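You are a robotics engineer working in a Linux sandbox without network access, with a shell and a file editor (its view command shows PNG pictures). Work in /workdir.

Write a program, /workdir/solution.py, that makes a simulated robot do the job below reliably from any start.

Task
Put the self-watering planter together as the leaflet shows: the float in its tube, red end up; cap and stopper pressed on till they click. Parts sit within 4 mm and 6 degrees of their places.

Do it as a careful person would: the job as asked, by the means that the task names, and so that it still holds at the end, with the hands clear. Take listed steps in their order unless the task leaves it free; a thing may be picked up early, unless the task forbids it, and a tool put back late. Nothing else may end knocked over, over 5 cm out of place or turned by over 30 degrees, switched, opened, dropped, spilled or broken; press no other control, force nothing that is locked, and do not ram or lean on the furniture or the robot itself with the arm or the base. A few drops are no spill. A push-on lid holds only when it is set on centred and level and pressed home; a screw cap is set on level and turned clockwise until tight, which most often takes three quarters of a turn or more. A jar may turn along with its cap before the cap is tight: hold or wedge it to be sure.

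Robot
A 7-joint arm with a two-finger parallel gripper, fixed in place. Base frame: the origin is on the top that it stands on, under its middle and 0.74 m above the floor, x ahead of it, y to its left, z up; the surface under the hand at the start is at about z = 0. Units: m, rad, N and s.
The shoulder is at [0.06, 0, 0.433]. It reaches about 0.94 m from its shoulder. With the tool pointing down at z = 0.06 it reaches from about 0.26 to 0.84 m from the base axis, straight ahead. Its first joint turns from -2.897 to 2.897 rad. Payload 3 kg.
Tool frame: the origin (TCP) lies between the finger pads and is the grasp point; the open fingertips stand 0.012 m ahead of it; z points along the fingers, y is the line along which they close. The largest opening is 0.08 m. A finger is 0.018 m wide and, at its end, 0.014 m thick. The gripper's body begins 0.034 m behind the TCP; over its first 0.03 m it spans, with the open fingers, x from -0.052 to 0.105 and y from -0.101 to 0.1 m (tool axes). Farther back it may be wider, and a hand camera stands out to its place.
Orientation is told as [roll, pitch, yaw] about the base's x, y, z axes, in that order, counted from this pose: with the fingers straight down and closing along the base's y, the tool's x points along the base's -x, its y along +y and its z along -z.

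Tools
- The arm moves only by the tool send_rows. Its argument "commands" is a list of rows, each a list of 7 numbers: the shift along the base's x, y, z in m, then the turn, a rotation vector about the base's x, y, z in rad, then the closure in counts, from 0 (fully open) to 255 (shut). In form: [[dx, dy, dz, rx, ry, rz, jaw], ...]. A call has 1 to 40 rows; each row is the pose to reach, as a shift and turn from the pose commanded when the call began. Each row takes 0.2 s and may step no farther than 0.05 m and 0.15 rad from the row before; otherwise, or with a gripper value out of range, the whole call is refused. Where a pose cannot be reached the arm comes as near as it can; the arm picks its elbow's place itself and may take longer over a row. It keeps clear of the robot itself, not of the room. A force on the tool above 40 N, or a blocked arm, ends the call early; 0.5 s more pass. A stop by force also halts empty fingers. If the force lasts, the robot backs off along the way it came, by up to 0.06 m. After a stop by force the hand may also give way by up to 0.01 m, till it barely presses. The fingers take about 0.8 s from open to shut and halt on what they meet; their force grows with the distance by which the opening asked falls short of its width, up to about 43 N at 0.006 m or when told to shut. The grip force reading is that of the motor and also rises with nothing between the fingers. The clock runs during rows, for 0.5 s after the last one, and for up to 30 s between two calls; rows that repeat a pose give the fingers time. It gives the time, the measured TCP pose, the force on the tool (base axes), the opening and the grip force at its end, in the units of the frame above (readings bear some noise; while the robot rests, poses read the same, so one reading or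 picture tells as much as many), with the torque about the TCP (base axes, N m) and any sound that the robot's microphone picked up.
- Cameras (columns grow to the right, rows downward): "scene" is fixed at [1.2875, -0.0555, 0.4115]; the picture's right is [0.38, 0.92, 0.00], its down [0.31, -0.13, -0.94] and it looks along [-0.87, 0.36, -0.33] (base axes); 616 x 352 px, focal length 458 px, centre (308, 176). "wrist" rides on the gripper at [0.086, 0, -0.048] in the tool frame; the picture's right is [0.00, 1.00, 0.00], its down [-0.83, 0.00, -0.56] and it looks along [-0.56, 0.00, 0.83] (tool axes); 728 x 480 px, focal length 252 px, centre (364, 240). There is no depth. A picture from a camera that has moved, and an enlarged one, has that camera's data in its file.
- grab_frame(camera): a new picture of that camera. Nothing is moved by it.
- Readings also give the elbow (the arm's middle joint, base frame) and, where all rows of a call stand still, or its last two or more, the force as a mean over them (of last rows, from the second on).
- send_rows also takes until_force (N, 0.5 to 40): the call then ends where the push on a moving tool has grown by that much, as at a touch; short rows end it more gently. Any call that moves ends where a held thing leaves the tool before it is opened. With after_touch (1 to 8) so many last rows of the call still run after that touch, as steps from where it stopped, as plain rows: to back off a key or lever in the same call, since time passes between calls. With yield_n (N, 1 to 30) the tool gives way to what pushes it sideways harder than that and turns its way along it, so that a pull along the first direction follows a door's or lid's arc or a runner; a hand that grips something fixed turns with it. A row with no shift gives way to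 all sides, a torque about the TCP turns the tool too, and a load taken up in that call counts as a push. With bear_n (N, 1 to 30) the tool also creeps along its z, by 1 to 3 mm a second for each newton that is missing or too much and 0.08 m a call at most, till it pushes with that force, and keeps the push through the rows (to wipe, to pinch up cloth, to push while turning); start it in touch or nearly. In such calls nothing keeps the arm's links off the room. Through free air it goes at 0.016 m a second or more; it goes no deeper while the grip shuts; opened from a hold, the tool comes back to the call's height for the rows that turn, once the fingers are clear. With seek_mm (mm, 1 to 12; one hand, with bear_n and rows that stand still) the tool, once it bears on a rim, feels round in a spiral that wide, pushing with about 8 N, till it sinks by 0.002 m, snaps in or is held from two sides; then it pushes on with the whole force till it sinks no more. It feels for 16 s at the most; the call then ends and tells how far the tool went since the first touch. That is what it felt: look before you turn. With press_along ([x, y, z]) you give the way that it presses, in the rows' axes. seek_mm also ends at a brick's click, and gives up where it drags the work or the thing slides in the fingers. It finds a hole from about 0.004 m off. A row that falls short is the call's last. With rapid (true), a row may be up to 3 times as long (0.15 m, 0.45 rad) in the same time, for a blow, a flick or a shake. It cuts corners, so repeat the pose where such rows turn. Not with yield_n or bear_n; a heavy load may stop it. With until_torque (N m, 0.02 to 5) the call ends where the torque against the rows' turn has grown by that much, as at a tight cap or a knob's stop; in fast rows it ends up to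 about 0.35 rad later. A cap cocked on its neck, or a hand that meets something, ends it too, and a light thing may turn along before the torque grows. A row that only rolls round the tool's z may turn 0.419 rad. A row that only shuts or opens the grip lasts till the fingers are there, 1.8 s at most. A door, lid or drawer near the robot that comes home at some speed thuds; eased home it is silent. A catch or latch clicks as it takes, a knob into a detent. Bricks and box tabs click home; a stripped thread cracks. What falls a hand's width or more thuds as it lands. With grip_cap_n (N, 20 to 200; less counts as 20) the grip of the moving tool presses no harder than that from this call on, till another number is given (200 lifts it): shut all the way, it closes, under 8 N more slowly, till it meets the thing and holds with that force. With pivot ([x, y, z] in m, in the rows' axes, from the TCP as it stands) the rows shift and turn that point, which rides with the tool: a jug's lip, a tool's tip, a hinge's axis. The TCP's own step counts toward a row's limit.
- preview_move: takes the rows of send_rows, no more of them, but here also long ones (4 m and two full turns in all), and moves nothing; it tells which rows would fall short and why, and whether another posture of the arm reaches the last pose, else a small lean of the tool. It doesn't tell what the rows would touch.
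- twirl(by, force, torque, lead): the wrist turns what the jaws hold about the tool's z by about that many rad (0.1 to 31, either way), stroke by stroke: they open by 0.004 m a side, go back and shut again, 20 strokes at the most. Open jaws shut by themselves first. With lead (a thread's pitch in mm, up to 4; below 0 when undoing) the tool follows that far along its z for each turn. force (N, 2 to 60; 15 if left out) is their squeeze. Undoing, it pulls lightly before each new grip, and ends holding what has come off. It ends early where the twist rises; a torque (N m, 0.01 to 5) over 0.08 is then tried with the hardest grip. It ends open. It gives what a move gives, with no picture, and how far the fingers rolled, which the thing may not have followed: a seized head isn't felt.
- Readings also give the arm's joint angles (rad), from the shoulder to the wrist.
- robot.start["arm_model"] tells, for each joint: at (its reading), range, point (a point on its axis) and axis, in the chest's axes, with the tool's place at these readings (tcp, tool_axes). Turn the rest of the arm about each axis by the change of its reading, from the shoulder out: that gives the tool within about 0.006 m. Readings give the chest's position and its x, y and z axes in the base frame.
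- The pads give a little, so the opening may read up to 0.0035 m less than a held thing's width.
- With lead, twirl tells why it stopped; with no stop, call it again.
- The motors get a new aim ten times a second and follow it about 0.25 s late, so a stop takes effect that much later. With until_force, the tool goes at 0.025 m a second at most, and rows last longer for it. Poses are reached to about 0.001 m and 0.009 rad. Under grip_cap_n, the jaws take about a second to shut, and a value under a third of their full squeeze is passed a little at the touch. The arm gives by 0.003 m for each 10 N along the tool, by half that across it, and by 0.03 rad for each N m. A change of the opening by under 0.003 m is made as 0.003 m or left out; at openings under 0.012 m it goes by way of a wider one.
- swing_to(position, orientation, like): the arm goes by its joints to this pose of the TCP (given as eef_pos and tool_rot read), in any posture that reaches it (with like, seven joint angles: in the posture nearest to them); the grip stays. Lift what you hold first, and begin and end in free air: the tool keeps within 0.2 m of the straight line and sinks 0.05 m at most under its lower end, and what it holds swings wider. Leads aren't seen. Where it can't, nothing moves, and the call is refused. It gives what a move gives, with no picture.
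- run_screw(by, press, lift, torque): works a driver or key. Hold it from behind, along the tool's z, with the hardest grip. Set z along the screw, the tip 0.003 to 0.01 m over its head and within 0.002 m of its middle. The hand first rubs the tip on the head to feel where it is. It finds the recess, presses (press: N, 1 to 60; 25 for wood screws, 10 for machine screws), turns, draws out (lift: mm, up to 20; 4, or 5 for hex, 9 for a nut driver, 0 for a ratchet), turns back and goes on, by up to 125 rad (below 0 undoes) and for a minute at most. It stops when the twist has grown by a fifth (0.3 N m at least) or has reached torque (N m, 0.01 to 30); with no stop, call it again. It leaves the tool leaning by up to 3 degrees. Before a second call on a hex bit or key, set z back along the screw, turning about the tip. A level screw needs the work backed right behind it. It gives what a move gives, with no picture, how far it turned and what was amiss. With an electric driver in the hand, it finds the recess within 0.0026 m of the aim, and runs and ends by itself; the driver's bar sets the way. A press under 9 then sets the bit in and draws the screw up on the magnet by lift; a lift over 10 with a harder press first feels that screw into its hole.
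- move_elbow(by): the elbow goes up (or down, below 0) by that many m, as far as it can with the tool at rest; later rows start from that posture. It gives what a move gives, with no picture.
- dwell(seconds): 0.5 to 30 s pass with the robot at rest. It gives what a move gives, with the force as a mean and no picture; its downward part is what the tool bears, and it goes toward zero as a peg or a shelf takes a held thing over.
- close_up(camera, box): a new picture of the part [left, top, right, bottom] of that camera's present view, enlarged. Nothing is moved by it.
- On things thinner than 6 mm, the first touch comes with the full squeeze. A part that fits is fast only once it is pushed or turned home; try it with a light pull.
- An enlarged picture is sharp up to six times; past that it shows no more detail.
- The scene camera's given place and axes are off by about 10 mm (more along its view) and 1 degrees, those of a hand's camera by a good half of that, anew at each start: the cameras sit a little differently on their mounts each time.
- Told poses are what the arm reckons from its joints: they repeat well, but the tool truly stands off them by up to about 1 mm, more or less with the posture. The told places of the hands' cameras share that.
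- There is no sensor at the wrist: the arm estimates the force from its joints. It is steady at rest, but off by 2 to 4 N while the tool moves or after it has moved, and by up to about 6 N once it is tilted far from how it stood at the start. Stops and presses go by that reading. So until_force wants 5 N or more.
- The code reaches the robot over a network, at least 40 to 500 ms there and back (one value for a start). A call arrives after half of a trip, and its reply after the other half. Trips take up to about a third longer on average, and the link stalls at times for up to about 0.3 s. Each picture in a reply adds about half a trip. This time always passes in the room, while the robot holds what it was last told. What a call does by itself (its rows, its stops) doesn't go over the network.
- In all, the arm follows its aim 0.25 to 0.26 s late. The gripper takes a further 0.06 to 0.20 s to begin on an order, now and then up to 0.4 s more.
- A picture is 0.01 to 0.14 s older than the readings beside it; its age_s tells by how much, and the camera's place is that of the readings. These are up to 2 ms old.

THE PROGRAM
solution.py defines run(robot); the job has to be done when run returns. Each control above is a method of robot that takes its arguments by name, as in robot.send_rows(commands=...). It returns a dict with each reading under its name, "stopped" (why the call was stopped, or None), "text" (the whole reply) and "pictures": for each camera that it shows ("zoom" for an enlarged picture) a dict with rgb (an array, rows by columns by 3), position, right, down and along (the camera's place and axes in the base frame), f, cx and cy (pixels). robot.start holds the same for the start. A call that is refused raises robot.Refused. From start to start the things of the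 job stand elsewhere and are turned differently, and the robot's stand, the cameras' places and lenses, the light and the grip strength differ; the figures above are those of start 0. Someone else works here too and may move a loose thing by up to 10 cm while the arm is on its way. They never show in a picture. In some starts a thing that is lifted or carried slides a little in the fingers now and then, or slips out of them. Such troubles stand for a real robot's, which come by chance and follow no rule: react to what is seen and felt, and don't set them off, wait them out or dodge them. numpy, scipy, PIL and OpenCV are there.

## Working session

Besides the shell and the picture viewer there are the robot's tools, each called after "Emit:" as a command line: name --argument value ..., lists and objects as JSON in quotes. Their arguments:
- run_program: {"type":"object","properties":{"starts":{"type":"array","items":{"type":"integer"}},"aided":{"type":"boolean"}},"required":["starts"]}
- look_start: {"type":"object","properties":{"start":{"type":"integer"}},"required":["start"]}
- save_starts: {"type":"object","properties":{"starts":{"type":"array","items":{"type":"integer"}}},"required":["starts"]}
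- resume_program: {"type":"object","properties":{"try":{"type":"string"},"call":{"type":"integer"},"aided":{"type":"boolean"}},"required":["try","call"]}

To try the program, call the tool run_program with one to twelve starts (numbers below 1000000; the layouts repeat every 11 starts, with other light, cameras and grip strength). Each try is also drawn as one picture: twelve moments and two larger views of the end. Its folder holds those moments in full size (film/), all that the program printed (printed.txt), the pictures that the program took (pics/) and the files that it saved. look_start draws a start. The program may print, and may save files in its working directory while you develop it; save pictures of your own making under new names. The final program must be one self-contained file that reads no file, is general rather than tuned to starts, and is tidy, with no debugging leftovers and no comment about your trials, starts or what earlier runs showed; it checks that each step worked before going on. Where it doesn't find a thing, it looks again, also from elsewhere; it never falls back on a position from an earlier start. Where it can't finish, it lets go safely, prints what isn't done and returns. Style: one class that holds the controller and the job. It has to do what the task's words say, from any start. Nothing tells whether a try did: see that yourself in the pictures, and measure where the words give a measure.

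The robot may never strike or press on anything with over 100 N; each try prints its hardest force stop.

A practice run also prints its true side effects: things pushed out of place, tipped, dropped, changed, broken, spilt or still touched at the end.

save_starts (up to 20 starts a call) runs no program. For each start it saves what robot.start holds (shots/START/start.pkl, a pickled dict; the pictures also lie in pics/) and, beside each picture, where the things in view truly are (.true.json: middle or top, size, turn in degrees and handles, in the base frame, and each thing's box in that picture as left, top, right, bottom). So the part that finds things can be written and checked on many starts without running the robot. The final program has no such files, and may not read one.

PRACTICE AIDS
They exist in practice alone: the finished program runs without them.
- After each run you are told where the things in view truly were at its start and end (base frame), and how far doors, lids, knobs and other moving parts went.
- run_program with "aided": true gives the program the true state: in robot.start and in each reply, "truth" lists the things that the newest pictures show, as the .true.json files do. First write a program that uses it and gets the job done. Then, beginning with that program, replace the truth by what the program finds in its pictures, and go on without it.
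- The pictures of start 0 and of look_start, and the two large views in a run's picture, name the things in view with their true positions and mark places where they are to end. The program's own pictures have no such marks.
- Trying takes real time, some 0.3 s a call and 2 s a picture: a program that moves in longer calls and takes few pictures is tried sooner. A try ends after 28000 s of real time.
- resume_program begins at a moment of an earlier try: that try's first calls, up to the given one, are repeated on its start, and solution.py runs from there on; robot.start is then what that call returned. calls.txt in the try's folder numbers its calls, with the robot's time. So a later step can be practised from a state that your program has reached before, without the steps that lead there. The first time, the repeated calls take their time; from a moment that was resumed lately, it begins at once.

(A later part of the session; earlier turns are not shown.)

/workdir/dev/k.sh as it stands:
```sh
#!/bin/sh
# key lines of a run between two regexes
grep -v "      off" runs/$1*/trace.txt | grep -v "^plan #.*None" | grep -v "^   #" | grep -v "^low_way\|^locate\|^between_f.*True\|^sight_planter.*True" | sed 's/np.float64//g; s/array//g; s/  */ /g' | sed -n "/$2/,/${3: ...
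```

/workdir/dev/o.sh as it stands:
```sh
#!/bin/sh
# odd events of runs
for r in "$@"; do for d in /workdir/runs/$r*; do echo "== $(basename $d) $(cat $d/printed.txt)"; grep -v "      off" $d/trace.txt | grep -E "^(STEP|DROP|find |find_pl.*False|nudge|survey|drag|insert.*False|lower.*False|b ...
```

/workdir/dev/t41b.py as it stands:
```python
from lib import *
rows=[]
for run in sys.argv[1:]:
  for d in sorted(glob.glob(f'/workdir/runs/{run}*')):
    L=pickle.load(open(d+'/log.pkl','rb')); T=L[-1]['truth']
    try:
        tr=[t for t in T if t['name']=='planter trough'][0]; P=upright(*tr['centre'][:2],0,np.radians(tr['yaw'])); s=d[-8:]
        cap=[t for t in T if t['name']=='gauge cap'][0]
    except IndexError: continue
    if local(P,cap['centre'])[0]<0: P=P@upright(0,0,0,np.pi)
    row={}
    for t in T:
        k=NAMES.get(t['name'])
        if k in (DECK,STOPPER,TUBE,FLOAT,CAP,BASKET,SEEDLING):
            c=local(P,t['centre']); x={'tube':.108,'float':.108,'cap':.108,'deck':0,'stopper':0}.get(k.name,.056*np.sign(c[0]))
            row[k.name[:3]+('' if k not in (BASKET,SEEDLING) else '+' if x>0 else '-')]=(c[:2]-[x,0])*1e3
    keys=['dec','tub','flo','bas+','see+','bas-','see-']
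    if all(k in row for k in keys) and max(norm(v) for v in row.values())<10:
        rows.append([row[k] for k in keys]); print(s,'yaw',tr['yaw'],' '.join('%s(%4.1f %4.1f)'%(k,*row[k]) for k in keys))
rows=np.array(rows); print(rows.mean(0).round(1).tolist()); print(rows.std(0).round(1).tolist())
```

```bash
cd /workdir; dev/o.sh 077; (cd dev; python3 t41b.py 077); for d in runs/077*; do echo $d; cat $d/printed.txt; grep -E "^(look_down_on|nudge)" $d/trace.txt | cut -c1-190; done
```

```text
== 077_start296 
survey #24 dec#31 sto#53 tub#73 flo#90 cap#107 bas#125 bas#142 see#159 see#177 
== 077_start297 
survey #24 dec#31 sto#50 tub#70 flo#90 cap#107 sight_planter #119 False deck err[0.7 0.5 0.2] dyaw0.5 bas#131 bas#148 see#165 see#182 
== 077_start298 
survey #27 dec#34 sto#52 tub#70 #79 left the find #93 True tube err[-0.5 0.6 -0. ] flo#110 cap#127 bas#145 bas#162 see#179 see#197 #208 left the insert #209 False seedling find #225 True seedling err[0.3 0.5 0.2] dyaw0.3 
== 077_start299 
survey #27 dec#34 sto#51 #62 left the insert #63 False stopper find #76 True stopper err[-0.4 -0.5 -0.5] tilt60.0/57 pick #85 True stopper aside find #105 True stopper err[ 0.3 -0.4 0.8] tilt60.0/57 tub#124 flo#144 cap#161 bas#179 bas#196 see#213 see#230 nudge #263 True [-0.001 -0.002 0. 0. 0. 0. ] tube err[-2.8 -2.4 0.1] 
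== 077_start300 
survey #27 dec#34 sto#51 tub#75 refresh #82 False tube err[-1.9 8.4 0. ] find #92 True tube err[0.2 1.2 0. ] flo#109 cap#126 bas#144 bas#161 see#178 see#195 
== 077_start301 
survey #27 dec#34 #43 left the find #61 True deck err[1. 1.9 0.1] dyaw-0.1 sto#78 tub#100 flo#120 cap#137 sight_planter #149 False deck err[ 2.3 -0.2 0.7] dyaw-0.4 sight_planter #155 False deck err[ 2.3 -0.2 0.7] dyaw-0.4 bas#161 bas#178 see#195 see#213 #222 left the find #237 True seedling err[ 1.9 1.4 -1.6] dyaw15.5 tilt92.8/84 refresh #241 False seedling err[ 1.9 1.4 -1.6] dyaw15.5 tilt92.8/84 find #251 True seedling err[ 0.7 0.3 -0.3] dyaw5.5 tilt85.3/84 pick #260 True seedling aside find #277 True seedling err[ 1.1 -0.2 0.2] dyaw-0.2 
start296 yaw -5.0 dec( 2.0  0.2) tub( 2.3  1.6) flo( 2.5 -0.4) bas+( 1.1  1.0) see+( 2.2  0.1) bas-( 1.8  0.3) see-( 1.9 -0.7)
start297 yaw 2.0 dec(-1.0  0.0) tub( 0.1  0.2) flo( 1.1  0.2) bas+( 0.0  0.0) see+( 1.0  0.0) bas-(-1.0  1.0) see-(-0.0 -0.0)
start298 yaw 1.0 dec(-0.0 -1.0) tub( 0.0  1.1) flo(-1.0  1.1) bas+( 0.0  0.0) see+(-1.0  0.0) bas-(-0.0 -0.0) see-(-0.0 -1.0)
start299 yaw -3.0 dec( 1.0  0.1) tub( 0.2 -1.3) flo( 0.3 -2.3) bas+( 1.1 -0.0) see+( 1.1 -1.0) bas-( 0.9  0.1) see-(-0.1  0.1)
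start300 yaw 4.0 dec( 0.1  1.0) tub( 1.2 -0.6) flo( 2.2 -1.7) bas+( 0.2  1.1) see+(-0.8  1.2) bas-(-0.0  1.9) see-(-0.1  0.9)
start301 yaw 11.0 dec(-1.0  0.2) tub(-0.1 -0.6) flo( 1.0  0.2) bas+( 0.1  0.3) see+(-0.1 -0.7) bas-(-0.3 -1.3) see-(-0.3 -1.3)
[[0.2, 0.1], [0.6, 0.1], [1.0, -0.5], [0.4, 0.4], [0.4, -0.1], [0.2, 0.3], [0.2, -0.3]]
[[1.1, 0.6], [0.9, 1.0], [1.1, 1.2], [0.5, 0.5], [1.1, 0.7], [0.9, 1.0], [0.7, 0.7]]
runs/077_start296
look_down_on #201 0.8s (True, 'trough@[0.428 0.262 0.035] err[ 0.8 -0.7 -0.1] dyaw0.9 tilt0.0/0', 'cap rel', [[1.2, 0.3, -0.5, np.float64(1.0)]])
look_down_on #204 0.7s (True, 'trough@[0.427 0.262 0.035] err[ 0.4 -0.8 -0.1] dyaw1.0 tilt0.0/0', 'cap rel', False)
look_down_on #208 0.7s (True, 'trough@[0.428 0.262 0.035] err[ 0.6 -0.8 -0.1] dyaw0.6 tilt0.0/0', 'cap rel', False)
runs/077_start297
look_down_on #207 0.8s (True, 'trough@[0.444 0.282 0.035] err[-0.2  0.   0. ] dyaw0.2 tilt0.0/0', 'cap rel', [[0.1, 0.4, -0.3, np.float64(0.95)]])
look_down_on #210 0.6s (True, 'trough@[0.443 0.282 0.035] err[-0.6  0.3  0. ] dyaw-0.1 tilt0.0/0', 'cap rel', False)
look_down_on #214 0.6s (True, 'trough@[0.444 0.282 0.035] err[-0.5  0.5  0. ] dyaw-0.4 tilt0.0/0', 'cap rel', False)
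runs/077_start298
look_down_on #246 0.6s (True, 'trough@[0.312 0.268 0.035] err[ 0.1  0.3 -0. ] dyaw0.5 tilt0.0/0', 'cap rel', [[-0.3, 1.1, 0.5, np.float64(0.89)]])
look_down_on #249 0.5s (True, 'trough@[0.312 0.268 0.035] err[-0.1  0.2 -0. ] dyaw0.2 tilt0.0/0', 'cap rel', False)
look_down_on #253 0.5s (True, 'trough@[0.311 0.268 0.035] err[-0.8 -0.2 -0. ] dyaw0.2 tilt0.0/0', 'cap rel', False)
runs/077_start299
look_down_on #255 0.7s (True, 'trough@[0.423 0.296 0.035] err[ 0.3 -1.1  0. ] dyaw0.2 tilt0.0/0', 'cap rel', [[1.1, 2.5, 0.1, np.float64(0.92)]])
nudge #263 14.4s (True, array([-0.001, -0.002,  0.   ,  0.   ,  0.   ,  0.   ]), 'tube@[0.53  0.291 0.062] err[-2.8 -2.4  0.1] tilt0.0/0')
look_down_on #266 0.6s (True, 'trough@[0.423 0.296 0.035] err[ 0.2 -1.2  0. ] dyaw0.1 tilt0.0/0', 'cap rel', [[-0.5, -0.2, 0.1, np.float64(0.91)]])
look_down_on #269 0.6s (True, 'trough@[0.423 0.296 0.035] err[-0.2 -0.8  0. ] dyaw0.2 tilt0.0/0', 'cap rel', False)
look_down_on #273 0.6s (True, 'trough@[0.423 0.296 0.035] err[-0.2 -1.3  0. ] dyaw-0.2 tilt0.0/0', 'cap rel', False)
runs/077_start300
look_down_on #220 0.8s (True, 'trough@[0.428 0.294 0.035] err[ 0.7  0.2 -0. ] dyaw-0.3 tilt0.0/0', 'cap rel', [[0.5, 0.7, 0.0, np.float64(0.91)]])
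look_down_on #223 0.7s (True, 'trough@[0.427 0.294 0.035] err[ 0.4  0.1 -0. ] dyaw-0.3 tilt0.0/0', 'cap rel', False)
look_down_on #227 0.7s (True, 'trough@[0.427 0.294 0.035] err[ 0.2  0.2 -0. ] dyaw-0.5 tilt0.0/0', 'cap rel', False)
runs/077_start301
look_down_on #301 1.3s (True, 'trough@[0.405 0.262 0.035] err[ 1.8 -0.3 -0.1] dyaw-0.3 tilt0.0/0', 'cap rel', [[-0.5, 1.0, 0.3, np.float64(0.99)]])
look_down_on #304 0.6s (True, 'trough@[0.404 0.262 0.035] err[ 1.4 -0.3 -0.1] dyaw-0.4 tilt0.0/0', 'cap rel', False)
look_down_on #308 0.6s (True, 'trough@[0.405 0.262 0.035] err[ 1.5 -0.5 -0.1] dyaw-0.9 tilt0.0/0', 'cap rel', False)
```

Emit:
run_program --starts '[302,303,304,305,306,307,308,309,310,311,312,313]' --aided true

```text
start 302: the program ran to its end; ended at 583 s after 228 calls; force stops 0; side effects: none; picture: runs/078_start302/film.png
truly, at the start (base frame, m): planter trough middle [0.408, 0.297, 0.035], turned 3.0 degrees; planter deck middle [0.098, 0.261, 0.012], turned 16.0 degrees; gauge tube middle [0.645, 0.235, 0.061], turned 0.0 degrees; gauge float middle [0.705, 0.235, 0.053], turned 0.0 degrees; net basket middle [0.635, 0.315, 0.032], turned 0.0 degrees; seedling plug middle [0.775, 0.315, 0.056], turned 0.0 degrees; net basket middle [0.707, 0.315, 0.032], turned 0.0 degrees; seedling plug middle [0.838, 0.315, 0.056], turned 0.0 degrees; filler stopper middle [0.835, 0.235, 0.021], turned 0.0 degrees; gauge cap middle [0.77, 0.235, 0.016], turned 0.0 degrees; seedling board middle [0.735, 0.28, 0.018], turned 0.0 degrees
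truly, at the end (base frame, m): planter trough middle [0.408, 0.297, 0.035], turned 3.0 degrees; planter deck middle [0.408, 0.297, 0.07], turned 4.0 degrees; gauge tube middle [0.516, 0.304, 0.062], turned 3.0 degrees; gauge float middle [0.515, 0.303, 0.058], turned -9.0 degrees; net basket middle [0.463, 0.301, 0.051], turned 11.0 degrees; seedling plug middle [0.464, 0.3, 0.079], turned 6.0 degrees; net basket middle [0.351, 0.293, 0.051], turned 13.0 degrees; seedling plug middle [0.352, 0.292, 0.079], turned 3.0 degrees; filler stopper middle [0.408, 0.297, 0.084], turned -11.0 degrees; gauge cap middle [0.516, 0.304, 0.111], turned -3.0 degrees; yellow t-shirt middle [0.526, 0.508, 0.032], its own corners (two of the hem, then the upper outer ends) [[0.531, 0.429, 0.001], [0.522, 0.501, 0.001], [0.624, 0.557, 0.001], [0.449, 0.453, 0.001]], the middle of its top edge [0.548, 0.592, 0.005], 20% lying open; seedling board middle [0.735, 0.28, 0.018], turned 0.0 degrees; planter leaflet middle [0.139, 0.53, 0.133], turned 9.0 degrees

start 303: the program ran to its end; ended at 507 s after 206 calls; force stops 0; side effects: none; picture: runs/078_start303/film.png
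truly, at the start (base frame, m): planter trough middle [0.305, 0.3, 0.035], turned -11.0 degrees; planter deck middle [0.012, 0.276, 0.012], turned 16.0 degrees; gauge tube middle [0.544, 0.229, 0.061], turned 0.0 degrees; gauge float middle [0.604, 0.229, 0.053], turned 0.0 degrees; net basket middle [0.534, 0.309, 0.032], turned 0.0 degrees; seedling plug middle [0.674, 0.31, 0.056], turned 0.0 degrees; net basket middle [0.606, 0.309, 0.032], turned 0.0 degrees; seedling plug middle [0.737, 0.31, 0.056], turned 0.0 degrees; filler stopper middle [0.734, 0.23, 0.021], turned 0.0 degrees; gauge cap middle [0.669, 0.23, 0.016], turned 0.0 degrees; yellow t-shirt middle [0.426, 0.508, 0.032], its own corners (two of the hem, then the upper outer ends) [[0.431, 0.429, 0.001], [0.422, 0.501, 0.001], [0.524, 0.557, 0.001], [0.349, 0.453, 0.001]], the middle of its top edge [0.448, 0.592, 0.005], 20% lying open; seedling board middle [0.634, 0.274, 0.018], turned 0.0 degrees; planter leaflet middle [0.041, 0.533, 0.133], turned 3.0 degrees
truly, at the end (base frame, m): planter trough middle [0.305, 0.3, 0.035], turned -11.0 degrees; planter deck middle [0.306, 0.299, 0.07], turned -11.0 degrees; gauge tube middle [0.412, 0.277, 0.062], turned -2.0 degrees; gauge float middle [0.414, 0.277, 0.058], turned 4.0 degrees; net basket middle [0.361, 0.288, 0.051], turned -4.0 degrees; seedling plug middle [0.362, 0.289, 0.079], turned -12.0 degrees; net basket middle [0.25, 0.31, 0.051], turned 11.0 degrees; seedling plug middle [0.25, 0.311, 0.079], turned -12.0 degrees; filler stopper middle [0.306, 0.299, 0.084], turned -4.0 degrees; gauge cap middle [0.412, 0.277, 0.111], turned -3.0 degrees; planter leaflet middle [0.041, 0.533, 0.133], turned 3.0 degrees; yellow t-shirt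 middle [0.426, 0.508, 0.032], its own corners (two of the hem, then the upper outer ends) [[0.431, 0.429, 0.001], [0.422, 0.501, 0.001], [0.524, 0.557, 0.001], [0.349, 0.453, 0.001]], the middle of its top edge [0.448, 0.592, 0.005], 20% lying open

start 304: the program ran to its end; ended at 605 s after 223 calls; force stops 0; side effects: none; picture: runs/078_start304/film.png
truly, at the start (base frame, m): planter trough middle [0.305, 0.265, 0.035], turned -13.0 degrees; planter deck middle [0.007, 0.274, 0.012], turned 7.0 degrees; gauge tube middle [0.545, 0.235, 0.061], turned 0.0 degrees; gauge float middle [0.605, 0.235, 0.053], turned 0.0 degrees; net basket middle [0.535, 0.315, 0.032], turned 0.0 degrees; seedling plug middle [0.675, 0.315, 0.056], turned 0.0 degrees; net basket middle [0.607, 0.315, 0.032], turned 0.0 degrees; seedling plug middle [0.738, 0.315, 0.056], turned 0.0 degrees; filler stopper middle [0.735, 0.235, 0.021], turned 0.0 degrees; gauge cap middle [0.67, 0.235, 0.016], turned 0.0 degrees; planter leaflet middle [-0.015, 0.529, 0.133], turned -7.0 degrees; yellow t-shirt middle [0.426, 0.508, 0.032], its own corners (two of the hem, then the upper outer ends) [[0.431, 0.429, 0.001], [0.422, 0.501, 0.001], [0.524, 0.557, 0.001], [0.349, 0.453, 0.001]], the middle of its top edge [0.448, 0.592, 0.005], 20% lying open
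truly, at the end (base frame, m): planter trough middle [0.305, 0.265, 0.035], turned -13.0 degrees; planter deck middle [0.306, 0.264, 0.07], turned -13.0 degrees; gauge tube middle [0.411, 0.24, 0.062], turned 1.0 degrees; gauge float middle [0.412, 0.24, 0.058], turned 6.0 degrees; net basket middle [0.36, 0.251, 0.051], turned -103.0 degrees; seedling plug middle [0.358, 0.252, 0.079], turned -13.0 degrees; net basket middle [0.251, 0.277, 0.051], turned 2.0 degrees; seedling plug middle [0.251, 0.277, 0.079], turned -14.0 degrees; filler stopper middle [0.306, 0.264, 0.084], turned 1.0 degrees; gauge cap middle [0.411, 0.24, 0.111], turned 3.0 degrees; yellow t-shirt middle [0.426, 0.508, 0.032], its own corners (two of the hem, then the upper outer ends) [[0.431, 0.429, 0.001], [0.422, 0.501, 0.001], [0.524, 0.557, 0.001], [0.349, 0.453, 0.001]], the middle of its top edge [0.448, 0.592, 0.005], 20% lying open; planter leaflet middle [-0.015, 0.529, 0.133], turned -7.0 degrees
truly, parts that move: brown carton back bottom flap turns from 90 (shut) to 0 (open) degrees: 0 at the start, 0 to 0 on the way, 0 at the end; brown carton front bottom flap turns from 90 (shut) to 0 (open) degrees: 0 at the start, 0 to 0 on the way, 0 at the end; brown carton left bottom flap turns from 90 (shut) to 0 (open) degrees: 0 at the start, 0 to 0 on the way, 0 at the end

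start 305: the program ran to its end; ended at 718 s after 243 calls; force stops 0; side effects: none; picture: runs/078_start305/film.png
truly, at the start (base frame, m): planter trough middle [0.016, 0.448, 0.035], turned 28.0 degrees; planter deck middle [-0.226, 0.197, 0.012], turned 66.0 degrees; gauge tube middle [0.219, 0.552, 0.061], turned 45.0 degrees; gauge float middle [0.262, 0.594, 0.053], turned 45.0 degrees; net basket middle [0.155, 0.601, 0.032], turned 45.0 degrees; seedling plug middle [0.254, 0.7, 0.056], turned 45.0 degrees; net basket middle [0.206, 0.652, 0.032], turned 45.0 degrees; seedling plug middle [0.299, 0.745, 0.056], turned 45.0 degrees; filler stopper middle [0.353, 0.686, 0.021], turned 45.0 degrees; gauge cap middle [0.307, 0.64, 0.016], turned 45.0 degrees; yellow t-shirt middle [-0.058, 0.66, 0.032], its own corners (two of the hem, then the upper outer ends) [[0.001, 0.608, 0.001], [-0.056, 0.652, 0.001], [-0.024, 0.765, 0.001], [-0.074, 0.567, 0.001]], the middle of its top edge [-0.102, 0.735, 0.005], 20% lying open; seedling board middle [0.251, 0.647, 0.018], turned 45.0 degrees
truly, at the end (base frame, m): planter trough middle [0.016, 0.448, 0.035], turned 28.0 degrees; planter deck middle [0.017, 0.448, 0.07], turned 28.0 degrees; gauge tube middle [0.113, 0.497, 0.062], turned 43.0 degrees; gauge float middle [0.113, 0.498, 0.058], turned 102.0 degrees; net basket middle [0.067, 0.474, 0.051], turned 81.0 degrees; seedling plug middle [0.066, 0.474, 0.079], turned 29.0 degrees; net basket middle [-0.033, 0.422, 0.051], turned 43.0 degrees; seedling plug middle [-0.033, 0.422, 0.079], turned 27.0 degrees; filler stopper middle [0.017, 0.448, 0.084], turned 36.0 degrees; gauge cap middle [0.113, 0.497, 0.111], turned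 42.0 degrees; yellow t-shirt middle [-0.058, 0.66, 0.032], its own corners (two of the hem, then the upper outer ends) [[0.001, 0.608, 0.001], [-0.056, 0.652, 0.001], [-0.024, 0.765, 0.001], [-0.074, 0.567, 0.001]], the middle of its top edge [-0.102, 0.735, 0.005], 20% lying open; seedling board middle [0.251, 0.647, 0.018], turned 45.0 degrees

start 306: the program ran to its end; ended at 753 s after 316 calls; force stops 0; side effects: none; picture: runs/078_start306/film.png
truly, at the start (base frame, m): planter trough middle [0.408, 0.262, 0.035], turned 8.0 degrees; planter deck middle [0.068, 0.274, 0.012], turned -8.0 degrees; gauge tube middle [0.645, 0.235, 0.061], turned 0.0 degrees; gauge float middle [0.705, 0.235, 0.053], turned 0.0 degrees; net basket middle [0.635, 0.315, 0.032], turned 0.0 degrees; seedling plug middle [0.775, 0.315, 0.056], turned 0.0 degrees; net basket middle [0.707, 0.315, 0.032], turned 0.0 degrees; seedling plug middle [0.838, 0.315, 0.056], turned 0.0 degrees; filler stopper middle [0.835, 0.235, 0.021], turned 0.0 degrees; gauge cap middle [0.77, 0.235, 0.016], turned 0.0 degrees; yellow t-shirt middle [0.526, 0.508, 0.032], its own corners (two of the hem, then the upper outer ends) [[0.531, 0.429, 0.001], [0.522, 0.501, 0.001], [0.624, 0.557, 0.001], [0.449, 0.453, 0.001]], the middle of its top edge [0.548, 0.592, 0.005], 20% lying open; planter leaflet middle [0.141, 0.538, 0.133], turned -2.0 degrees; seedling board middle [0.735, 0.28, 0.018], turned 0.0 degrees
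truly, at the end (base frame, m): planter trough middle [0.406, 0.262, 0.035], turned 8.0 degrees; planter deck middle [0.407, 0.263, 0.07], turned 8.0 degrees; gauge tube middle [0.513, 0.278, 0.062], turned -1.0 degrees; gauge float middle [0.514, 0.278, 0.058], turned -1.0 degrees; net basket middle [0.463, 0.271, 0.051], turned 16.0 degrees; seedling plug middle [0.463, 0.27, 0.079], turned -172.0 degrees; net basket middle [0.352, 0.255, 0.051], turned 23.0 degrees; seedling plug middle [0.352, 0.254, 0.079], turned 8.0 degrees; filler stopper middle [0.407, 0.263, 0.084], turned -7.0 degrees; gauge cap middle [0.513, 0.278, 0.111], turned 1.0 degrees; yellow t-shirt middle [0.526, 0.508, 0.032], its own corners (two of the hem, then the upper outer ends) [[0.531, 0.429, 0.001], [0.522, 0.501, 0.001], [0.624, 0.557, 0.001], [0.449, 0.453, 0.001]], the middle of its top edge [0.548, 0.592, 0.005], 20% lying open; seedling board middle [0.735, 0.28, 0.018], turned 0.0 degrees

start 307: the program ran to its end; ended at 588 s after 219 calls; force stops 0; side effects: none; picture: runs/078_start307/film.png
truly, at the start (base frame, m): planter trough middle [0.428, 0.263, 0.035], turned -5.0 degrees; planter deck middle [0.08, 0.261, 0.012], turned 7.0 degrees; gauge tube middle [0.645, 0.235, 0.061], turned 0.0 degrees; gauge float middle [0.705, 0.235, 0.053], turned 0.0 degrees; net basket middle [0.635, 0.315, 0.032], turned 0.0 degrees; seedling plug middle [0.775, 0.315, 0.056], turned 0.0 degrees; net basket middle [0.707, 0.315, 0.032], turned 0.0 degrees; seedling plug middle [0.838, 0.315, 0.056], turned 0.0 degrees; filler stopper middle [0.835, 0.235, 0.021], turned 0.0 degrees; gauge cap middle [0.77, 0.235, 0.016], turned 0.0 degrees
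truly, at the end (base frame, m): planter trough middle [0.428, 0.263, 0.035], turned -5.0 degrees; planter deck middle [0.427, 0.264, 0.07], turned -5.0 degrees; gauge tube middle [0.536, 0.255, 0.062], turned 3.0 degrees; gauge float middle [0.534, 0.255, 0.058], turned 3.0 degrees; net basket middle [0.484, 0.26, 0.051], turned -58.0 degrees; seedling plug middle [0.484, 0.259, 0.079], turned -4.0 degrees; net basket middle [0.371, 0.269, 0.051], turned -19.0 degrees; seedling plug middle [0.371, 0.268, 0.079], turned -5.0 degrees; filler stopper middle [0.427, 0.264, 0.084], turned 18.0 degrees; gauge cap middle [0.536, 0.255, 0.111], turned 3.0 degrees; yellow t-shirt middle [0.526, 0.508, 0.032], its own corners (two of the hem, then the upper outer ends) [[0.531, 0.429, 0.001], [0.522, 0.501, 0.001], [0.624, 0.557, 0.001], [0.449, 0.453, 0.001]], the middle of its top edge [0.548, 0.592, 0.005], 20% lying open; seedling board middle [0.735, 0.28, 0.018], turned 0.0 degrees

start 308: the program ran to its end; ended at 556 s after 218 calls; force stops 0; side effects: none; picture: runs/078_start308/film.png
truly, at the start (base frame, m): planter trough middle [0.444, 0.282, 0.035], turned 2.0 degrees; planter deck middle [0.131, 0.299, 0.012], turned 24.0 degrees; gauge tube middle [0.645, 0.235, 0.061], turned 0.0 degrees; gauge float middle [0.705, 0.235, 0.053], turned 0.0 degrees; net basket middle [0.635, 0.315, 0.032], turned 0.0 degrees; seedling plug middle [0.775, 0.315, 0.056], turned 0.0 degrees; net basket middle [0.707, 0.315, 0.032], turned 0.0 degrees; seedling plug middle [0.838, 0.315, 0.056], turned 0.0 degrees; filler stopper middle [0.835, 0.235, 0.021], turned 0.0 degrees; gauge cap middle [0.77, 0.235, 0.016], turned 0.0 degrees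; planter leaflet middle [0.144, 0.54, 0.133], turned 5.0 degrees; yellow t-shirt middle [0.526, 0.508, 0.032], its own corners (two of the hem, then the upper outer ends) [[0.531, 0.429, 0.001], [0.522, 0.501, 0.001], [0.624, 0.557, 0.001], [0.449, 0.453, 0.001]], the middle of its top edge [0.548, 0.592, 0.005], 20% lying open
truly, at the end (base frame, m): planter trough middle [0.444, 0.282, 0.035], turned 2.0 degrees; planter deck middle [0.444, 0.281, 0.07], turned 2.0 degrees; gauge tube middle [0.553, 0.285, 0.062], turned 2.0 degrees; gauge float middle [0.554, 0.285, 0.058], turned 1.0 degrees; net basket middle [0.5, 0.283, 0.051], turned -29.0 degrees; seedling plug middle [0.5, 0.283, 0.079], turned 1.0 degrees; net basket middle [0.388, 0.28, 0.051], turned -13.0 degrees; seedling plug middle [0.388, 0.279, 0.079], turned 2.0 degrees; filler stopper middle [0.444, 0.281, 0.084], turned -13.0 degrees; gauge cap middle [0.553, 0.285, 0.111], turned 2.0 degrees; yellow t-shirt middle [0.526, 0.508, 0.032], its own corners (two of the hem, then the upper outer ends) [[0.531, 0.429, 0.001], [0.522, 0.501, 0.001], [0.624, 0.557, 0.001], [0.449, 0.453, 0.001]], the middle of its top edge [0.548, 0.592, 0.005], 20% lying open; seedling board middle [0.735, 0.28, 0.018], turned 0.0 degrees

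start 309: the program ran to its end; ended at 552 s after 206 calls; force stops 0; side effects: none; picture: runs/078_start309/film.png
truly, at the start (base frame, m): planter trough middle [0.312, 0.268, 0.035], turned 1.0 degrees; planter deck middle [0.007, 0.296, 0.012], turned 24.0 degrees; gauge tube middle [0.545, 0.235, 0.061], turned 0.0 degrees; gauge float middle [0.605, 0.235, 0.053], turned 0.0 degrees; net basket middle [0.535, 0.315, 0.032], turned 0.0 degrees; seedling plug middle [0.675, 0.315, 0.056], turned 0.0 degrees; net basket middle [0.607, 0.315, 0.032], turned 0.0 degrees; seedling plug middle [0.738, 0.315, 0.056], turned 0.0 degrees; filler stopper middle [0.735, 0.235, 0.021], turned 0.0 degrees; gauge cap middle [0.67, 0.235, 0.016], turned 0.0 degrees
truly, at the end (base frame, m): planter trough middle [0.312, 0.268, 0.035], turned 1.0 degrees; planter deck middle [0.313, 0.268, 0.07], turned 1.0 degrees; gauge tube middle [0.42, 0.271, 0.062], turned 1.0 degrees; gauge float middle [0.421, 0.27, 0.058], turned 1.0 degrees; net basket middle [0.369, 0.269, 0.051], turned -89.0 degrees; seedling plug middle [0.37, 0.269, 0.079], turned 4.0 degrees; net basket middle [0.256, 0.266, 0.051], turned 1.0 degrees; seedling plug middle [0.257, 0.266, 0.079], turned 5.0 degrees; filler stopper middle [0.313, 0.268, 0.084], turned 1.0 degrees; gauge cap middle [0.42, 0.271, 0.111], turned 1.0 degrees; yellow t-shirt middle [0.426, 0.508, 0.032], its own corners (two of the hem, then the upper outer ends) [[0.431, 0.429, 0.001], [0.422, 0.501, 0.001], [0.524, 0.557, 0.001], [0.349, 0.453, 0.001]], the middle of its top edge [0.448, 0.592, 0.005], 20% lying open; seedling board middle [0.635, 0.28, 0.018], turned 0.0 degrees

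start 310: the program ran to its end; ended at 860 s after 390 calls; force stops 0; side effects: none; picture: runs/078_start310/film.png
truly, at the start (base frame, m): planter trough middle [0.423, 0.297, 0.035], turned -3.0 degrees; planter deck middle [0.12, 0.291, 0.012], turned -18.0 degrees; gauge tube middle [0.645, 0.235, 0.061], turned 0.0 degrees; gauge float middle [0.705, 0.235, 0.053], turned 0.0 degrees; net basket middle [0.635, 0.315, 0.032], turned 0.0 degrees; seedling plug middle [0.775, 0.315, 0.056], turned 0.0 degrees; net basket middle [0.707, 0.315, 0.032], turned 0.0 degrees; seedling plug middle [0.838, 0.315, 0.056], turned 0.0 degrees; filler stopper middle [0.835, 0.235, 0.021], turned 0.0 degrees; gauge cap middle [0.77, 0.235, 0.016], turned 0.0 degrees; planter leaflet middle [0.165, 0.531, 0.133], turned 6.0 degrees; yellow t-shirt middle [0.526, 0.508, 0.032], its own corners (two of the hem, then the upper outer ends) [[0.53, 0.429, 0.001], [0.522, 0.501, 0.001], [0.624, 0.557, 0.001], [0.449, 0.453, 0.001]], the middle of its top edge [0.548, 0.592, 0.005], 20% lying open
truly, at the end (base frame, m): planter trough middle [0.423, 0.297, 0.035], turned -3.0 degrees; planter deck middle [0.424, 0.297, 0.07], turned -3.0 degrees; gauge tube middle [0.531, 0.291, 0.062], turned -3.0 degrees; gauge float middle [0.531, 0.291, 0.058], turned -3.0 degrees; net basket middle [0.481, 0.294, 0.051], turned -11.0 degrees; seedling plug middle [0.481, 0.294, 0.079], turned -4.0 degrees; net basket middle [0.369, 0.3, 0.051], turned -18.0 degrees; seedling plug middle [0.368, 0.3, 0.079], turned -3.0 degrees; filler stopper middle [0.424, 0.297, 0.084], turned 22.0 degrees; gauge cap middle [0.531, 0.291, 0.111], turned 91.0 degrees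; yellow t-shirt middle [0.526, 0.508, 0.032], its own corners (two of the hem, then the upper outer ends) [[0.53, 0.429, 0.001], [0.522, 0.501, 0.001], [0.624, 0.557, 0.001], [0.449, 0.453, 0.001]], the middle of its top edge [0.548, 0.592, 0.005], 20% lying open; seedling board middle [0.735, 0.28, 0.018], turned 0.0 degrees; planter leaflet middle [0.165, 0.531, 0.133], turned 6.0 degrees

start 311: the program ran to its end; ended at 595 s after 240 calls; force stops 0; side effects: none; picture: runs/078_start311/film.png
truly, at the start (base frame, m): planter trough middle [0.427, 0.294, 0.035], turned 4.0 degrees; planter deck middle [0.112, 0.265, 0.012], turned -18.0 degrees; gauge tube middle [0.645, 0.235, 0.061], turned 0.0 degrees; gauge float middle [0.705, 0.235, 0.053], turned 0.0 degrees; net basket middle [0.635, 0.315, 0.032], turned 0.0 degrees; seedling plug middle [0.775, 0.315, 0.056], turned 0.0 degrees; net basket middle [0.707, 0.315, 0.032], turned 0.0 degrees; seedling plug middle [0.838, 0.315, 0.056], turned 0.0 degrees; filler stopper middle [0.835, 0.235, 0.021], turned 0.0 degrees; gauge cap middle [0.77, 0.235, 0.016], turned 0.0 degrees; seedling board middle [0.735, 0.28, 0.018], turned 0.0 degrees
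truly, at the end (base frame, m): planter trough middle [0.427, 0.294, 0.035], turned 4.0 degrees; planter deck middle [0.427, 0.294, 0.07], turned 3.0 degrees; gauge tube middle [0.535, 0.299, 0.062], turned 3.0 degrees; gauge float middle [0.534, 0.3, 0.058], turned 4.0 degrees; net basket middle [0.483, 0.296, 0.051], turned -79.0 degrees; seedling plug middle [0.483, 0.295, 0.079], turned 4.0 degrees; net basket middle [0.371, 0.291, 0.051], turned -5.0 degrees; seedling plug middle [0.373, 0.291, 0.079], turned 2.0 degrees; filler stopper middle [0.427, 0.294, 0.084], turned -11.0 degrees; gauge cap middle [0.535, 0.299, 0.111], turned -5.0 degrees; yellow t-shirt middle [0.526, 0.508, 0.032], its own corners (two of the hem, then the upper outer ends) [[0.53, 0.429, 0.001], [0.522, 0.501, 0.001], [0.624, 0.557, 0.001], [0.449, 0.453, 0.001]], the middle of its top edge [0.548, 0.592, 0.005], 20% lying open; seedling board middle [0.735, 0.28, 0.018], turned 0.0 degrees; planter leaflet middle [0.195, 0.527, 0.133], turned -2.0 degrees

start 312: the program ran to its end; ended at 743 s after 324 calls; force stops 0; side effects: none; picture: runs/078_start312/film.png
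truly, at the start (base frame, m): planter trough middle [0.403, 0.262, 0.035], turned 11.0 degrees; planter deck middle [0.079, 0.27, 0.012], turned 14.0 degrees; gauge tube middle [0.645, 0.235, 0.061], turned 0.0 degrees; gauge float middle [0.705, 0.235, 0.053], turned 0.0 degrees; net basket middle [0.635, 0.315, 0.032], turned 0.0 degrees; seedling plug middle [0.775, 0.315, 0.056], turned 0.0 degrees; net basket middle [0.707, 0.315, 0.032], turned 0.0 degrees; seedling plug middle [0.838, 0.315, 0.056], turned 0.0 degrees; filler stopper middle [0.835, 0.235, 0.021], turned 0.0 degrees; gauge cap middle [0.77, 0.235, 0.016], turned 0.0 degrees; seedling board middle [0.735, 0.28, 0.018], turned 0.0 degrees
truly, at the end (base frame, m): planter trough middle [0.403, 0.262, 0.035], turned 11.0 degrees; planter deck middle [0.403, 0.262, 0.07], turned 10.0 degrees; gauge tube middle [0.51, 0.282, 0.062], turned 3.0 degrees; gauge float middle [0.51, 0.282, 0.058], turned 3.0 degrees; net basket middle [0.458, 0.272, 0.051], turned 11.0 degrees; seedling plug middle [0.458, 0.273, 0.079], turned 11.0 degrees; net basket middle [0.347, 0.251, 0.051], turned 39.0 degrees; seedling plug middle [0.348, 0.253, 0.079], turned 11.0 degrees; filler stopper middle [0.403, 0.262, 0.084], turned -1.0 degrees; gauge cap middle [0.51, 0.282, 0.111], turned 14.0 degrees; yellow t-shirt middle [0.526, 0.508, 0.032], its own corners (two of the hem, then the upper outer ends) [[0.531, 0.429, 0.001], [0.522, 0.501, 0.001], [0.624, 0.557, 0.001], [0.449, 0.453, 0.001]], the middle of its top edge [0.548, 0.592, 0.005], 20% lying open; seedling board middle [0.735, 0.28, 0.018], turned 0.0 degrees
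truly, parts that move: brown carton back bottom flap turns from 90 (shut) to 0 (open) degrees: 0 at the start, 0 to 0 on the way, 0 at the end; brown carton front bottom flap turns from 90 (shut) to 0 (open) degrees: 0 at the start, 0 to 0 on the way, 0 at the end; brown carton left bottom flap turns from 90 (shut) to 0 (open) degrees: 0 at the start, 0 to 0 on the way, 0 at the end

start 313: the program ran to its end; ended at 588 s after 227 calls; force stops 0; side effects: none; picture: runs/078_start313/film.png
truly, at the start (base frame, m): planter trough middle [0.408, 0.297, 0.035], turned 3.0 degrees; planter deck middle [0.098, 0.261, 0.012], turned 16.0 degrees; gauge tube middle [0.645, 0.235, 0.061], turned 0.0 degrees; gauge float middle [0.705, 0.235, 0.053], turned 0.0 degrees; net basket middle [0.635, 0.315, 0.032], turned 0.0 degrees; seedling plug middle [0.775, 0.315, 0.056], turned 0.0 degrees; net basket middle [0.707, 0.315, 0.032], turned 0.0 degrees; seedling plug middle [0.838, 0.315, 0.056], turned 0.0 degrees; filler stopper middle [0.835, 0.235, 0.021], turned 0.0 degrees; gauge cap middle [0.77, 0.235, 0.016], turned 0.0 degrees; seedling board middle [0.735, 0.28, 0.018], turned 0.0 degrees
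truly, at the end (base frame, m): planter trough middle [0.408, 0.297, 0.035], turned 3.0 degrees; planter deck middle [0.408, 0.296, 0.07], turned 3.0 degrees; gauge tube middle [0.517, 0.303, 0.062], turned -5.0 degrees; gauge float middle [0.517, 0.302, 0.058], turned 3.0 degrees; net basket middle [0.463, 0.3, 0.051], turned 0.0 degrees; seedling plug middle [0.463, 0.301, 0.079], turned 3.0 degrees; net basket middle [0.352, 0.292, 0.051], turned 18.0 degrees; seedling plug middle [0.351, 0.293, 0.079], turned 3.0 degrees; filler stopper middle [0.408, 0.296, 0.084], turned -11.0 degrees; gauge cap middle [0.517, 0.303, 0.111], turned 4.0 degrees; yellow t-shirt middle [0.526, 0.508, 0.032], its own corners (two of the hem, then the upper outer ends) [[0.531, 0.429, 0.001], [0.522, 0.501, 0.001], [0.624, 0.557, 0.001], [0.449, 0.453, 0.001]], the middle of its top edge [0.548, 0.592, 0.005], 20% lying open; seedling board middle [0.735, 0.28, 0.018], turned 0.0 degrees; planter leaflet middle [0.139, 0.53, 0.133], turned 9.0 degrees
```

```bash
cd /workdir; dev/o.sh 078 | cut -c1-700; (cd dev; python3 t41b.py 078); cat runs/078*/printed.txt; for d in runs/078*; do echo -n "${d: -3} "; grep -E "^look_down_on" $d/trace.txt | grep -o "\[\[.*" | tr '\n' ' ' | sed 's/np.float64//g'; echo; done
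```

```text
== 078_start302 
survey #24 dec#31 sto#49 tub#70 flo#90 cap#107 sight_planter #119 False_ deck err[ 0.6 -0.8 0.8] dyaw-0.5 sight_planter #125 False deck err[ 0.6 -0.8 0.8] dyaw-0.5 bas#131 bas#148 see#166 see#183 nudge #215 True [ 0. -0.002 0. 0. 0. 0. ] tube err[-0.7 -1.8 0.3] 
== 078_start303 
survey #26 dec#33 sto#51 tub#71 flo#88 cap#105 bas#123 bas#140 see#157 see#174 
== 078_start304 
survey #23 dec#30 sto#48 tub#68 flo#85 cap#102 bas#119 bas#136 see#153 nudge #180 True [-0.001 0. 0. -0.385 0. 0. ] seedling err[-2.1 -0. 0.9] d see#181 nudge #210 True [-0.002 0.001 0. 0. 0. 0. ] tube err[-2.4 -0.3 0.3] 
== 078_start305 
survey #24 dec#31 drag #42 deck err[23.5 78.6 0.1] dyaw6.1 find #55 True deck err[ 1.2 -0.4 1.3] dyaw-0.0 sto#74 tub#96 flo#113 cap#130 bas#148 bas#165 see#182 see#200 nudge #230 True [-0.002 -0.001 0. 0. 0. 0. ] tube err[-0.3 -1.3 0.4] 
== 078_start306 
survey #24 dec#31 sto#49 tub#69 flo#89 cap#106 sight_planter #118 False deck err[ 1.6 -0.2 0.2] dyaw0.5 sight_planter #124 False deck err[ 1.6 -0.2 0.2] dyaw0.5 bas#130 bas#147 see#164 #175 left the insert #176 False seedling find #189 True seedling err[ 1.1 1. -1.6] dyaw-7.1 tilt92.8/84 pick #198 True seedling aside insert #204 False seedling insert #204 False seedling insert #204 False seedling insert #204 False seedling insert #204 False seedling find #218 True seedling err[ 1.5 0. -0.2] dyaw-0.7 tilt84.5/84 pick #227 True seedling aside find #245 True seedling err[1.2 0.1 0.3] dyaw-0.2 nudge #270 True [ 0. -0. 0. 0.518 0. 0. ] seedling err[ 2.3 -0.7 0.1] d see#271 nudge #303 True [-0.001
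== 078_start307 
survey #24 dec#31 sto#48 tub#70 flo#87 cap#104 bas#122 bas#139 see#156 see#173 nudge #206 True [ 0.001 -0.002 0. 0. 0. 0. ] tube err[ 0.3 -0.7 -0.4] 
== 078_start308 
survey #24 dec#31 sto#50 tub#70 flo#90 cap#107 sight_planter #119 False deck err[ 1.7 -0.9 -0.1] dyaw-0.4 sight_planter #125 False deck err[ 1.7 -0.9 -0.1] dyaw-0.4 bas#132 bas#149 see#166 see#183 
== 078_start309 
survey #26 dec#33 sto#51 tub#72 flo#89 cap#106 bas#123 bas#140 see#157 see#175 
== 078_start310 
survey #27 dec#34 sto#51 tub#72 flo#89 cap#106 #117 left the insert #118 False cap find #131 True cap err[-1.2 -1.1 1.5] tilt153.4/152 pick #140 True cap aside find #157 True cap err[-0.4 -0.9 0.1] tilt89.5/90 lower #191 False cap [ 1.2 -1.2 11.8] 0 lower #252 False cap [ 2.7 -1.8 11.9] 0 insert #255 False cap insert #255 False cap insert #255 False cap find #275 True cap err[-0.1 -1. -0.1] tilt90.5/90 bas#293 bas#310 see#328 see#345 nudge #377 True [-0.002 0.001 0. 0. 0. 0. ] tube err[-2.2 0.8 -0.6] 
== 078_start311 
survey #24 dec#31 sto#50 tub#71 flo#91 cap#108 sight_planter #120 False deck err[1.3 0.3 0.6] dyaw-0.4 sight_planter #126 False deck err[1.3 0.3 0.6] dyaw-0.4 bas#133 bas#150 see#168 nudge #193 True [-0.002 -0.002 0. 0.007 0. 0. ] seedling err[-0.4 -1.4 0.4] d see#194 nudge #227 True [-0.001 -0.002 0. 0. 0. 0. ] tube err[-0.5 -2.7 0.1] 
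== 078_start312 
survey #24 dec#31 #40 left the find #58 True deck err[0.3 0.7 0.7] dyaw0.0 sto#75 lower #109 False stopper [ 0.6 -1.6 8.1] 0 tub#166 flo#186 cap#203 sight_planter #215 False deck err[ 0.6 -0.7 0.3] dyaw-0.5 sight_planter #221 False deck err[ 0.6 -0.7 0.3] dyaw-0.5 bas#227 bas#244 see#261 see#279 nudge #311 True [ 0.001 -0.002 0. 0. 0. 0. ] tube err[ 0.4 -1.9 -0.2] 
== 078_start313 
survey #24 dec#31 sight_planter #44 False_ trough err[-0.5 0.1 0. ] dyaw0.6 sight_planter #50 False_ trough err[-0.5 0.1 0. ] dyaw0.6 sto#55 tub#76 flo#96 cap#113 bas#131 bas#148 see#166 nudge #191 True [0.002 0.003 0. 0.009 0. 0. ] seedling err[0.2 2.7 1.3] dyaw0.2 see#192 
start302 yaw 3.0 dec( 0.0  0.0) tub( 0.2  1.3) flo(-0.8  0.4) bas+(-0.9  1.1) see+( 0.1  0.1) bas-(-1.1 -1.0) see-(-0.2 -2.1)
start303 yaw -11.0 dec( 1.2 -0.8) tub( 1.4 -2.2) flo( 3.4 -1.8) bas+( 1.3 -1.1) see+( 2.1  0.1) bas-( 0.1 -0.7) see-(-0.1  0.3)
start304 yaw -13.0 dec( 1.2 -0.7) tub( 0.9 -0.5) flo( 1.9 -0.3) bas+( 0.7 -1.3) see+(-1.4 -0.7) bas-( 0.7 -0.5) see-( 0.7 -0.5)
start305 yaw 28.0 dec( 0.9 -0.5) tub( 0.7 -2.3) flo( 1.1 -1.4) bas+( 1.2 -1.0) see+( 0.4 -0.5) bas-( 0.5  0.0) see-( 0.5  0.0)
start306 yaw 8.0 dec( 1.1  0.9) tub( 0.2  1.0) flo( 1.2  0.8) bas+( 1.7  1.0) see+( 1.6 -0.0) bas-( 1.6  0.6) see-( 1.4 -0.4)
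start307 yaw -5.0 dec(-1.1  0.9) tub( 0.3  1.4) flo(-1.7  1.3) bas+( 0.0  1.9) see+( 0.1  0.9) bas-(-1.3  1.0) see-(-1.2  0.0)
start308 yaw 2.0 dec(-0.0 -1.0) tub( 1.0 -0.8) flo( 2.0 -0.8) bas+( 0.0 -1.0) see+( 0.0 -1.0) bas-(-0.0 -0.0) see-(-0.1 -1.0)
start309 yaw 1.0 dec( 1.0 -0.0) tub( 0.0  1.1) flo( 1.0  0.1) bas+( 1.0  0.0) see+( 2.0 -0.0) bas-(-0.0 -1.0) see-( 1.0 -1.0)
start310 yaw -3.0 dec( 1.0  0.1) tub( 0.2 -0.3) flo( 0.2 -0.3) bas+( 2.1  0.0) see+( 2.1  0.0) bas-( 1.9  0.2) see-( 0.9  0.1)
start311 yaw 4.0 dec( 0.0  0.0) tub( 0.1 -2.5) flo(-0.8 -1.5) bas+( 0.0 -1.9) see+(-0.1 -2.9) bas-(-0.1  0.9) see-( 1.9  0.8)
start312 yaw 11.0 dec( 0.0  0.0) tub( 0.9 -0.8) flo( 0.9 -0.8) bas+(-0.1 -0.7) see+( 0.1  0.3) bas-(-1.1 -0.1) see-( 0.3  1.7)
start313 yaw 3.0 dec(-0.1 -1.0) tub( 1.2  0.3) flo( 1.1 -0.7) bas+(-0.9  0.1) see+(-0.9  1.1) bas-(-0.2 -2.1) see-(-1.1 -1.0)
[[0.4, -0.2], [0.6, -0.4], [0.8, -0.4], [0.5, -0.2], [0.5, -0.2], [0.1, -0.2], [0.3, -0.3]]
[[0.7, 0.6], [0.5, 1.4], [1.3, 0.9], [0.9, 1.1], [1.1, 1.0], [1.0, 0.8], [0.9, 0.9]]
302 [[-0.2, 1.5, 0.4, (0.93)]]) [[-0.1, 0.7, 0.4, (0.88)]]) 
303 [[1.3, -0.2, 0.6, (0.96)]]) 
304 [[1.8, -0.4, 0.3, (0.88)]]) [[0.6, -0.7, 0.3, (0.89)]]) 
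305 [[2.0, -0.0, 0.4, (1.0)]]) [[0.8, -0.9, 0.4, (1.0)]]) 
306 [[1.4, 1.0, -0.3, (0.99)]]) [[-0.1, 0.6, -0.3, (0.91)]]) 
307 [[-1.2, 1.7, -0.4, (0.94)]]) [[-0.0, 0.9, -0.4, (0.98)]]) 
308 [[0.5, 0.5, -0.6, (0.97)]]) 
309 [[0.2, -0.1, -0.3, (0.97)]]) 
310 [[1.7, -0.5, -0.5, (1.0)]]) [[0.2, 0.7, -0.5, (1.0)]]) 
311 [[1.1, 1.6, 0.1, (0.99)]]) [[0.1, -0.9, 0.1, (1.0)]]) 
312 [[-0.6, 1.7, -0.2, (0.97)]]) [[0.2, 0.2, -0.2, (0.99)]]) 
313 [[0.2, -0.0, 0.5, (0.9)]]) 
```

```bash
cd /workdir; W=170 N=70 dev/k.sh 078_start312 "STEP #75" "STEP #166" | grep -v "^   #1[1-5].*15 *$" | grep -v "off \[" | awk 'NR<=22 || /^[a-z]/' | cut -c1-170
```

```text
STEP #75 stopper
plan #76 4.5s ('stopper', (([ 0.835, 0.235, 0.034, 1.178, -0.42 , 0. ]), (0.049), ([0., 0., 1.]), (6.05)))
refresh #79 0.2s (True, 'stopper@[0.836 0.234 0.021] err[ 0.6 -1.1 -0. ] tilt0.0/0')
pick #84 6.3s (True, 'stopper', '')
sight_load #88 0.0s ('stopper@[0.404 0.26 0.113] err[-0.5 -3. 0.3] tilt7.8/1', (0.89))
lower #109 0.1s (False, 'stopper', ([ 0.6, -1.6, 8.1]), 0, ([ 1.09, -0.56, 0. ]))
sight_load #113 0.0s ('stopper@[0.403 0.262 0.119] err[-1.1 -4.2 0.4] tilt1.9/9', (0.84))
lower #163 0.2s (True, 'stopper', ([-1.6, -2.3, -1.1]), 0, ([ 1.09, -0.59, 0. ]))
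insert #165 4.2s (True, 'stopper')
inspect #166 0.1s (True, 'stopper@[0.402 0.26 0.085] err[-0.5 -2.3 1.3] tilt0.0/0', ([-2., -2., 0.]))
press_home #166 0.0s (True, True)
STEP #166 tube
```

```bash
cd /workdir; awk '/^STEP #106/{p=1} /^STEP #293/{exit} p' runs/078_start310/trace.txt | grep -E "^(plan |pick|find|sight_load|lower|insert|inspect|press|between|refresh)" | cut -c1-190
```

```text
plan #107 3.3s ('cap', (array([ 0.769,  0.234,  0.026,  0.916, -0.22 ,  0.   ]), np.float64(0.039), array([0., 0., 1.]), np.float64(4.07)))
refresh #110 0.2s (True, 'cap@[0.769 0.234 0.016] err[-1.  -0.8  0. ] tilt0.0/0')
between_fingers #113 0.1s (np.True_, 'cap@[0.769 0.234 0.016] err[-1.  -0.8  0. ] tilt0.0/0')
pick #115 9.5s (True, 'cap', '')
insert #118 2.0s (False, 'cap')
find_planter #121 0.8s (True, 'trough@[0.423 0.296 0.035] err[-0.1 -1.4 -0.1] dyaw0.3 tilt0.0/0')
find #131 4.5s (True, 'cap@[0.761 0.192 0.015] err[-1.2 -1.1  1.5] tilt153.4/152')
plan #131 0.2s ('cap', None)
plan #131 0.9s ('cap', None)
plan #131 0.8s ('cap', None)
plan #131 1.9s ('cap', None)
plan #131 2.0s ('cap', None)
plan #131 1.6s ('cap', None)
plan #131 1.7s ('cap', None)
plan #132 3.7s ('cap', (array([ 0.76 ,  0.192,  0.021,  1.813,  0.391, -0.144]), np.float64(0.039), array([0., 0., 1.]), np.float64(9.91)))
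refresh #135 0.1s (True, 'cap@[0.761 0.192 0.015] err[-1.  -1.2  1.5] tilt153.4/152')
between_fingers #138 0.1s (np.True_, 'cap@[0.761 0.192 0.015] err[-1.  -1.2  1.5] tilt153.4/152')
pick #140 19.1s (True, 'cap', 'aside')
sight_load #143 0.0s ('cap@[0.521 0.09  0.051] err[-0.7 -0.2 -0.3] tilt100.6/102', np.float64(1.0))
lower #145 0.0s (True, 'cap', array([-0. ,  0.3,  8.9]), 9, array([ 1.8 , -0.52, -0.34]))
insert #147 2.6s (True, 'cap')
find #157 5.3s (True, 'cap@[0.537 0.085 0.015] err[-0.4 -0.9  0.1] tilt89.5/90')
plan #157 1.9s ('cap', None)
plan #157 2.0s ('cap', None)
plan #158 5.5s ('cap', (array([ 0.537,  0.074,  0.017, -1.532,  0.862, -0.   ]), np.float64(0.048), array([0., 0., 1.]), np.float64(5.23)))
refresh #161 0.1s (True, 'cap@[0.537 0.085 0.015] err[-0.3 -0.8  0.1] tilt89.5/90')
between_fingers #164 0.1s (np.True_, 'cap@[0.537 0.085 0.015] err[-0.3 -0.8  0.1] tilt89.5/90')
pick #166 20.1s (True, 'cap', '')
sight_load #170 0.0s ('cap@[0.531 0.29  0.146] err[ 0.9 -0.6  1.6] tilt0.2/179', np.float64(0.99))
lower #191 0.1s (False, 'cap', array([ 1.2, -1.2, 11.8]), 0, array([-0.71, -0.7 , -0.  ]))
sight_load #195 0.0s ('cap@[0.532 0.291 0.145] err[ 1.  -0.2  1.1] tilt0.3/179', np.float64(1.0))
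lower #252 0.2s (False, 'cap', array([ 2.7, -1.8, 11.9]), 0, array([-0.71, -0.69, -0.  ]))
insert #255 5.5s (False, 'cap')
insert #255 3.0s (False, 'cap')
insert #255 3.3s (False, 'cap')
sight_load #258 0.0s ('cap@[0.519 0.093 0.05 ] err[ 0.1 -0.1 -0.1] tilt89.0/90', np.float64(1.0))
lower #260 0.0s (True, 'cap', array([-0.2,  0.2,  4.2]), 4, array([-0.75,  0.88,  0.  ]))
insert #262 1.7s (True, 'cap')
find_planter #265 0.8s (True, 'trough@[0.423 0.295 0.035] err[ 0.1 -1.7 -0.1] dyaw0.4 tilt0.0/0')
find #275 5.2s (True, 'cap@[0.52  0.093 0.015] err[-0.1 -1.  -0.1] tilt90.5/90')
plan #275 1.5s ('cap', None)
plan #275 1.6s ('cap', None)
plan #276 2.9s ('cap', (array([ 0.512,  0.1  ,  0.017,  2.4  ,  0.58 , -0.   ]), np.float64(0.048), array([0., 0., 1.]), np.float64(5.09)))
refresh #279 0.1s (True, 'cap@[0.52  0.093 0.015] err[-0.4 -1.1 -0.1] tilt90.5/90')
between_fingers #282 0.1s (np.True_, 'cap@[0.52  0.093 0.015] err[-0.4 -1.1 -0.1] tilt90.5/90')
pick #284 16.7s (True, 'cap', '')
sight_load #287 0.0s ('cap@[0.532 0.29  0.145] err[-0.8  0.1 -0.4] tilt0.7/0', np.float64(0.99))
lower #290 0.0s (True, 'cap', array([ 0.1, -0.1,  1.2]), 0, array([ 2.43, -0.99,  0.  ]))
insert #292 2.0s (True, 'cap')
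inspect #293 0.1s (True, 'cap@[0.532 0.29  0.11 ] err[-0.6  0.2 -0.6] tilt0.0/0', array([-0.1, -0.1,  0. ]))
press_home #293 0.0s (True, True)
```

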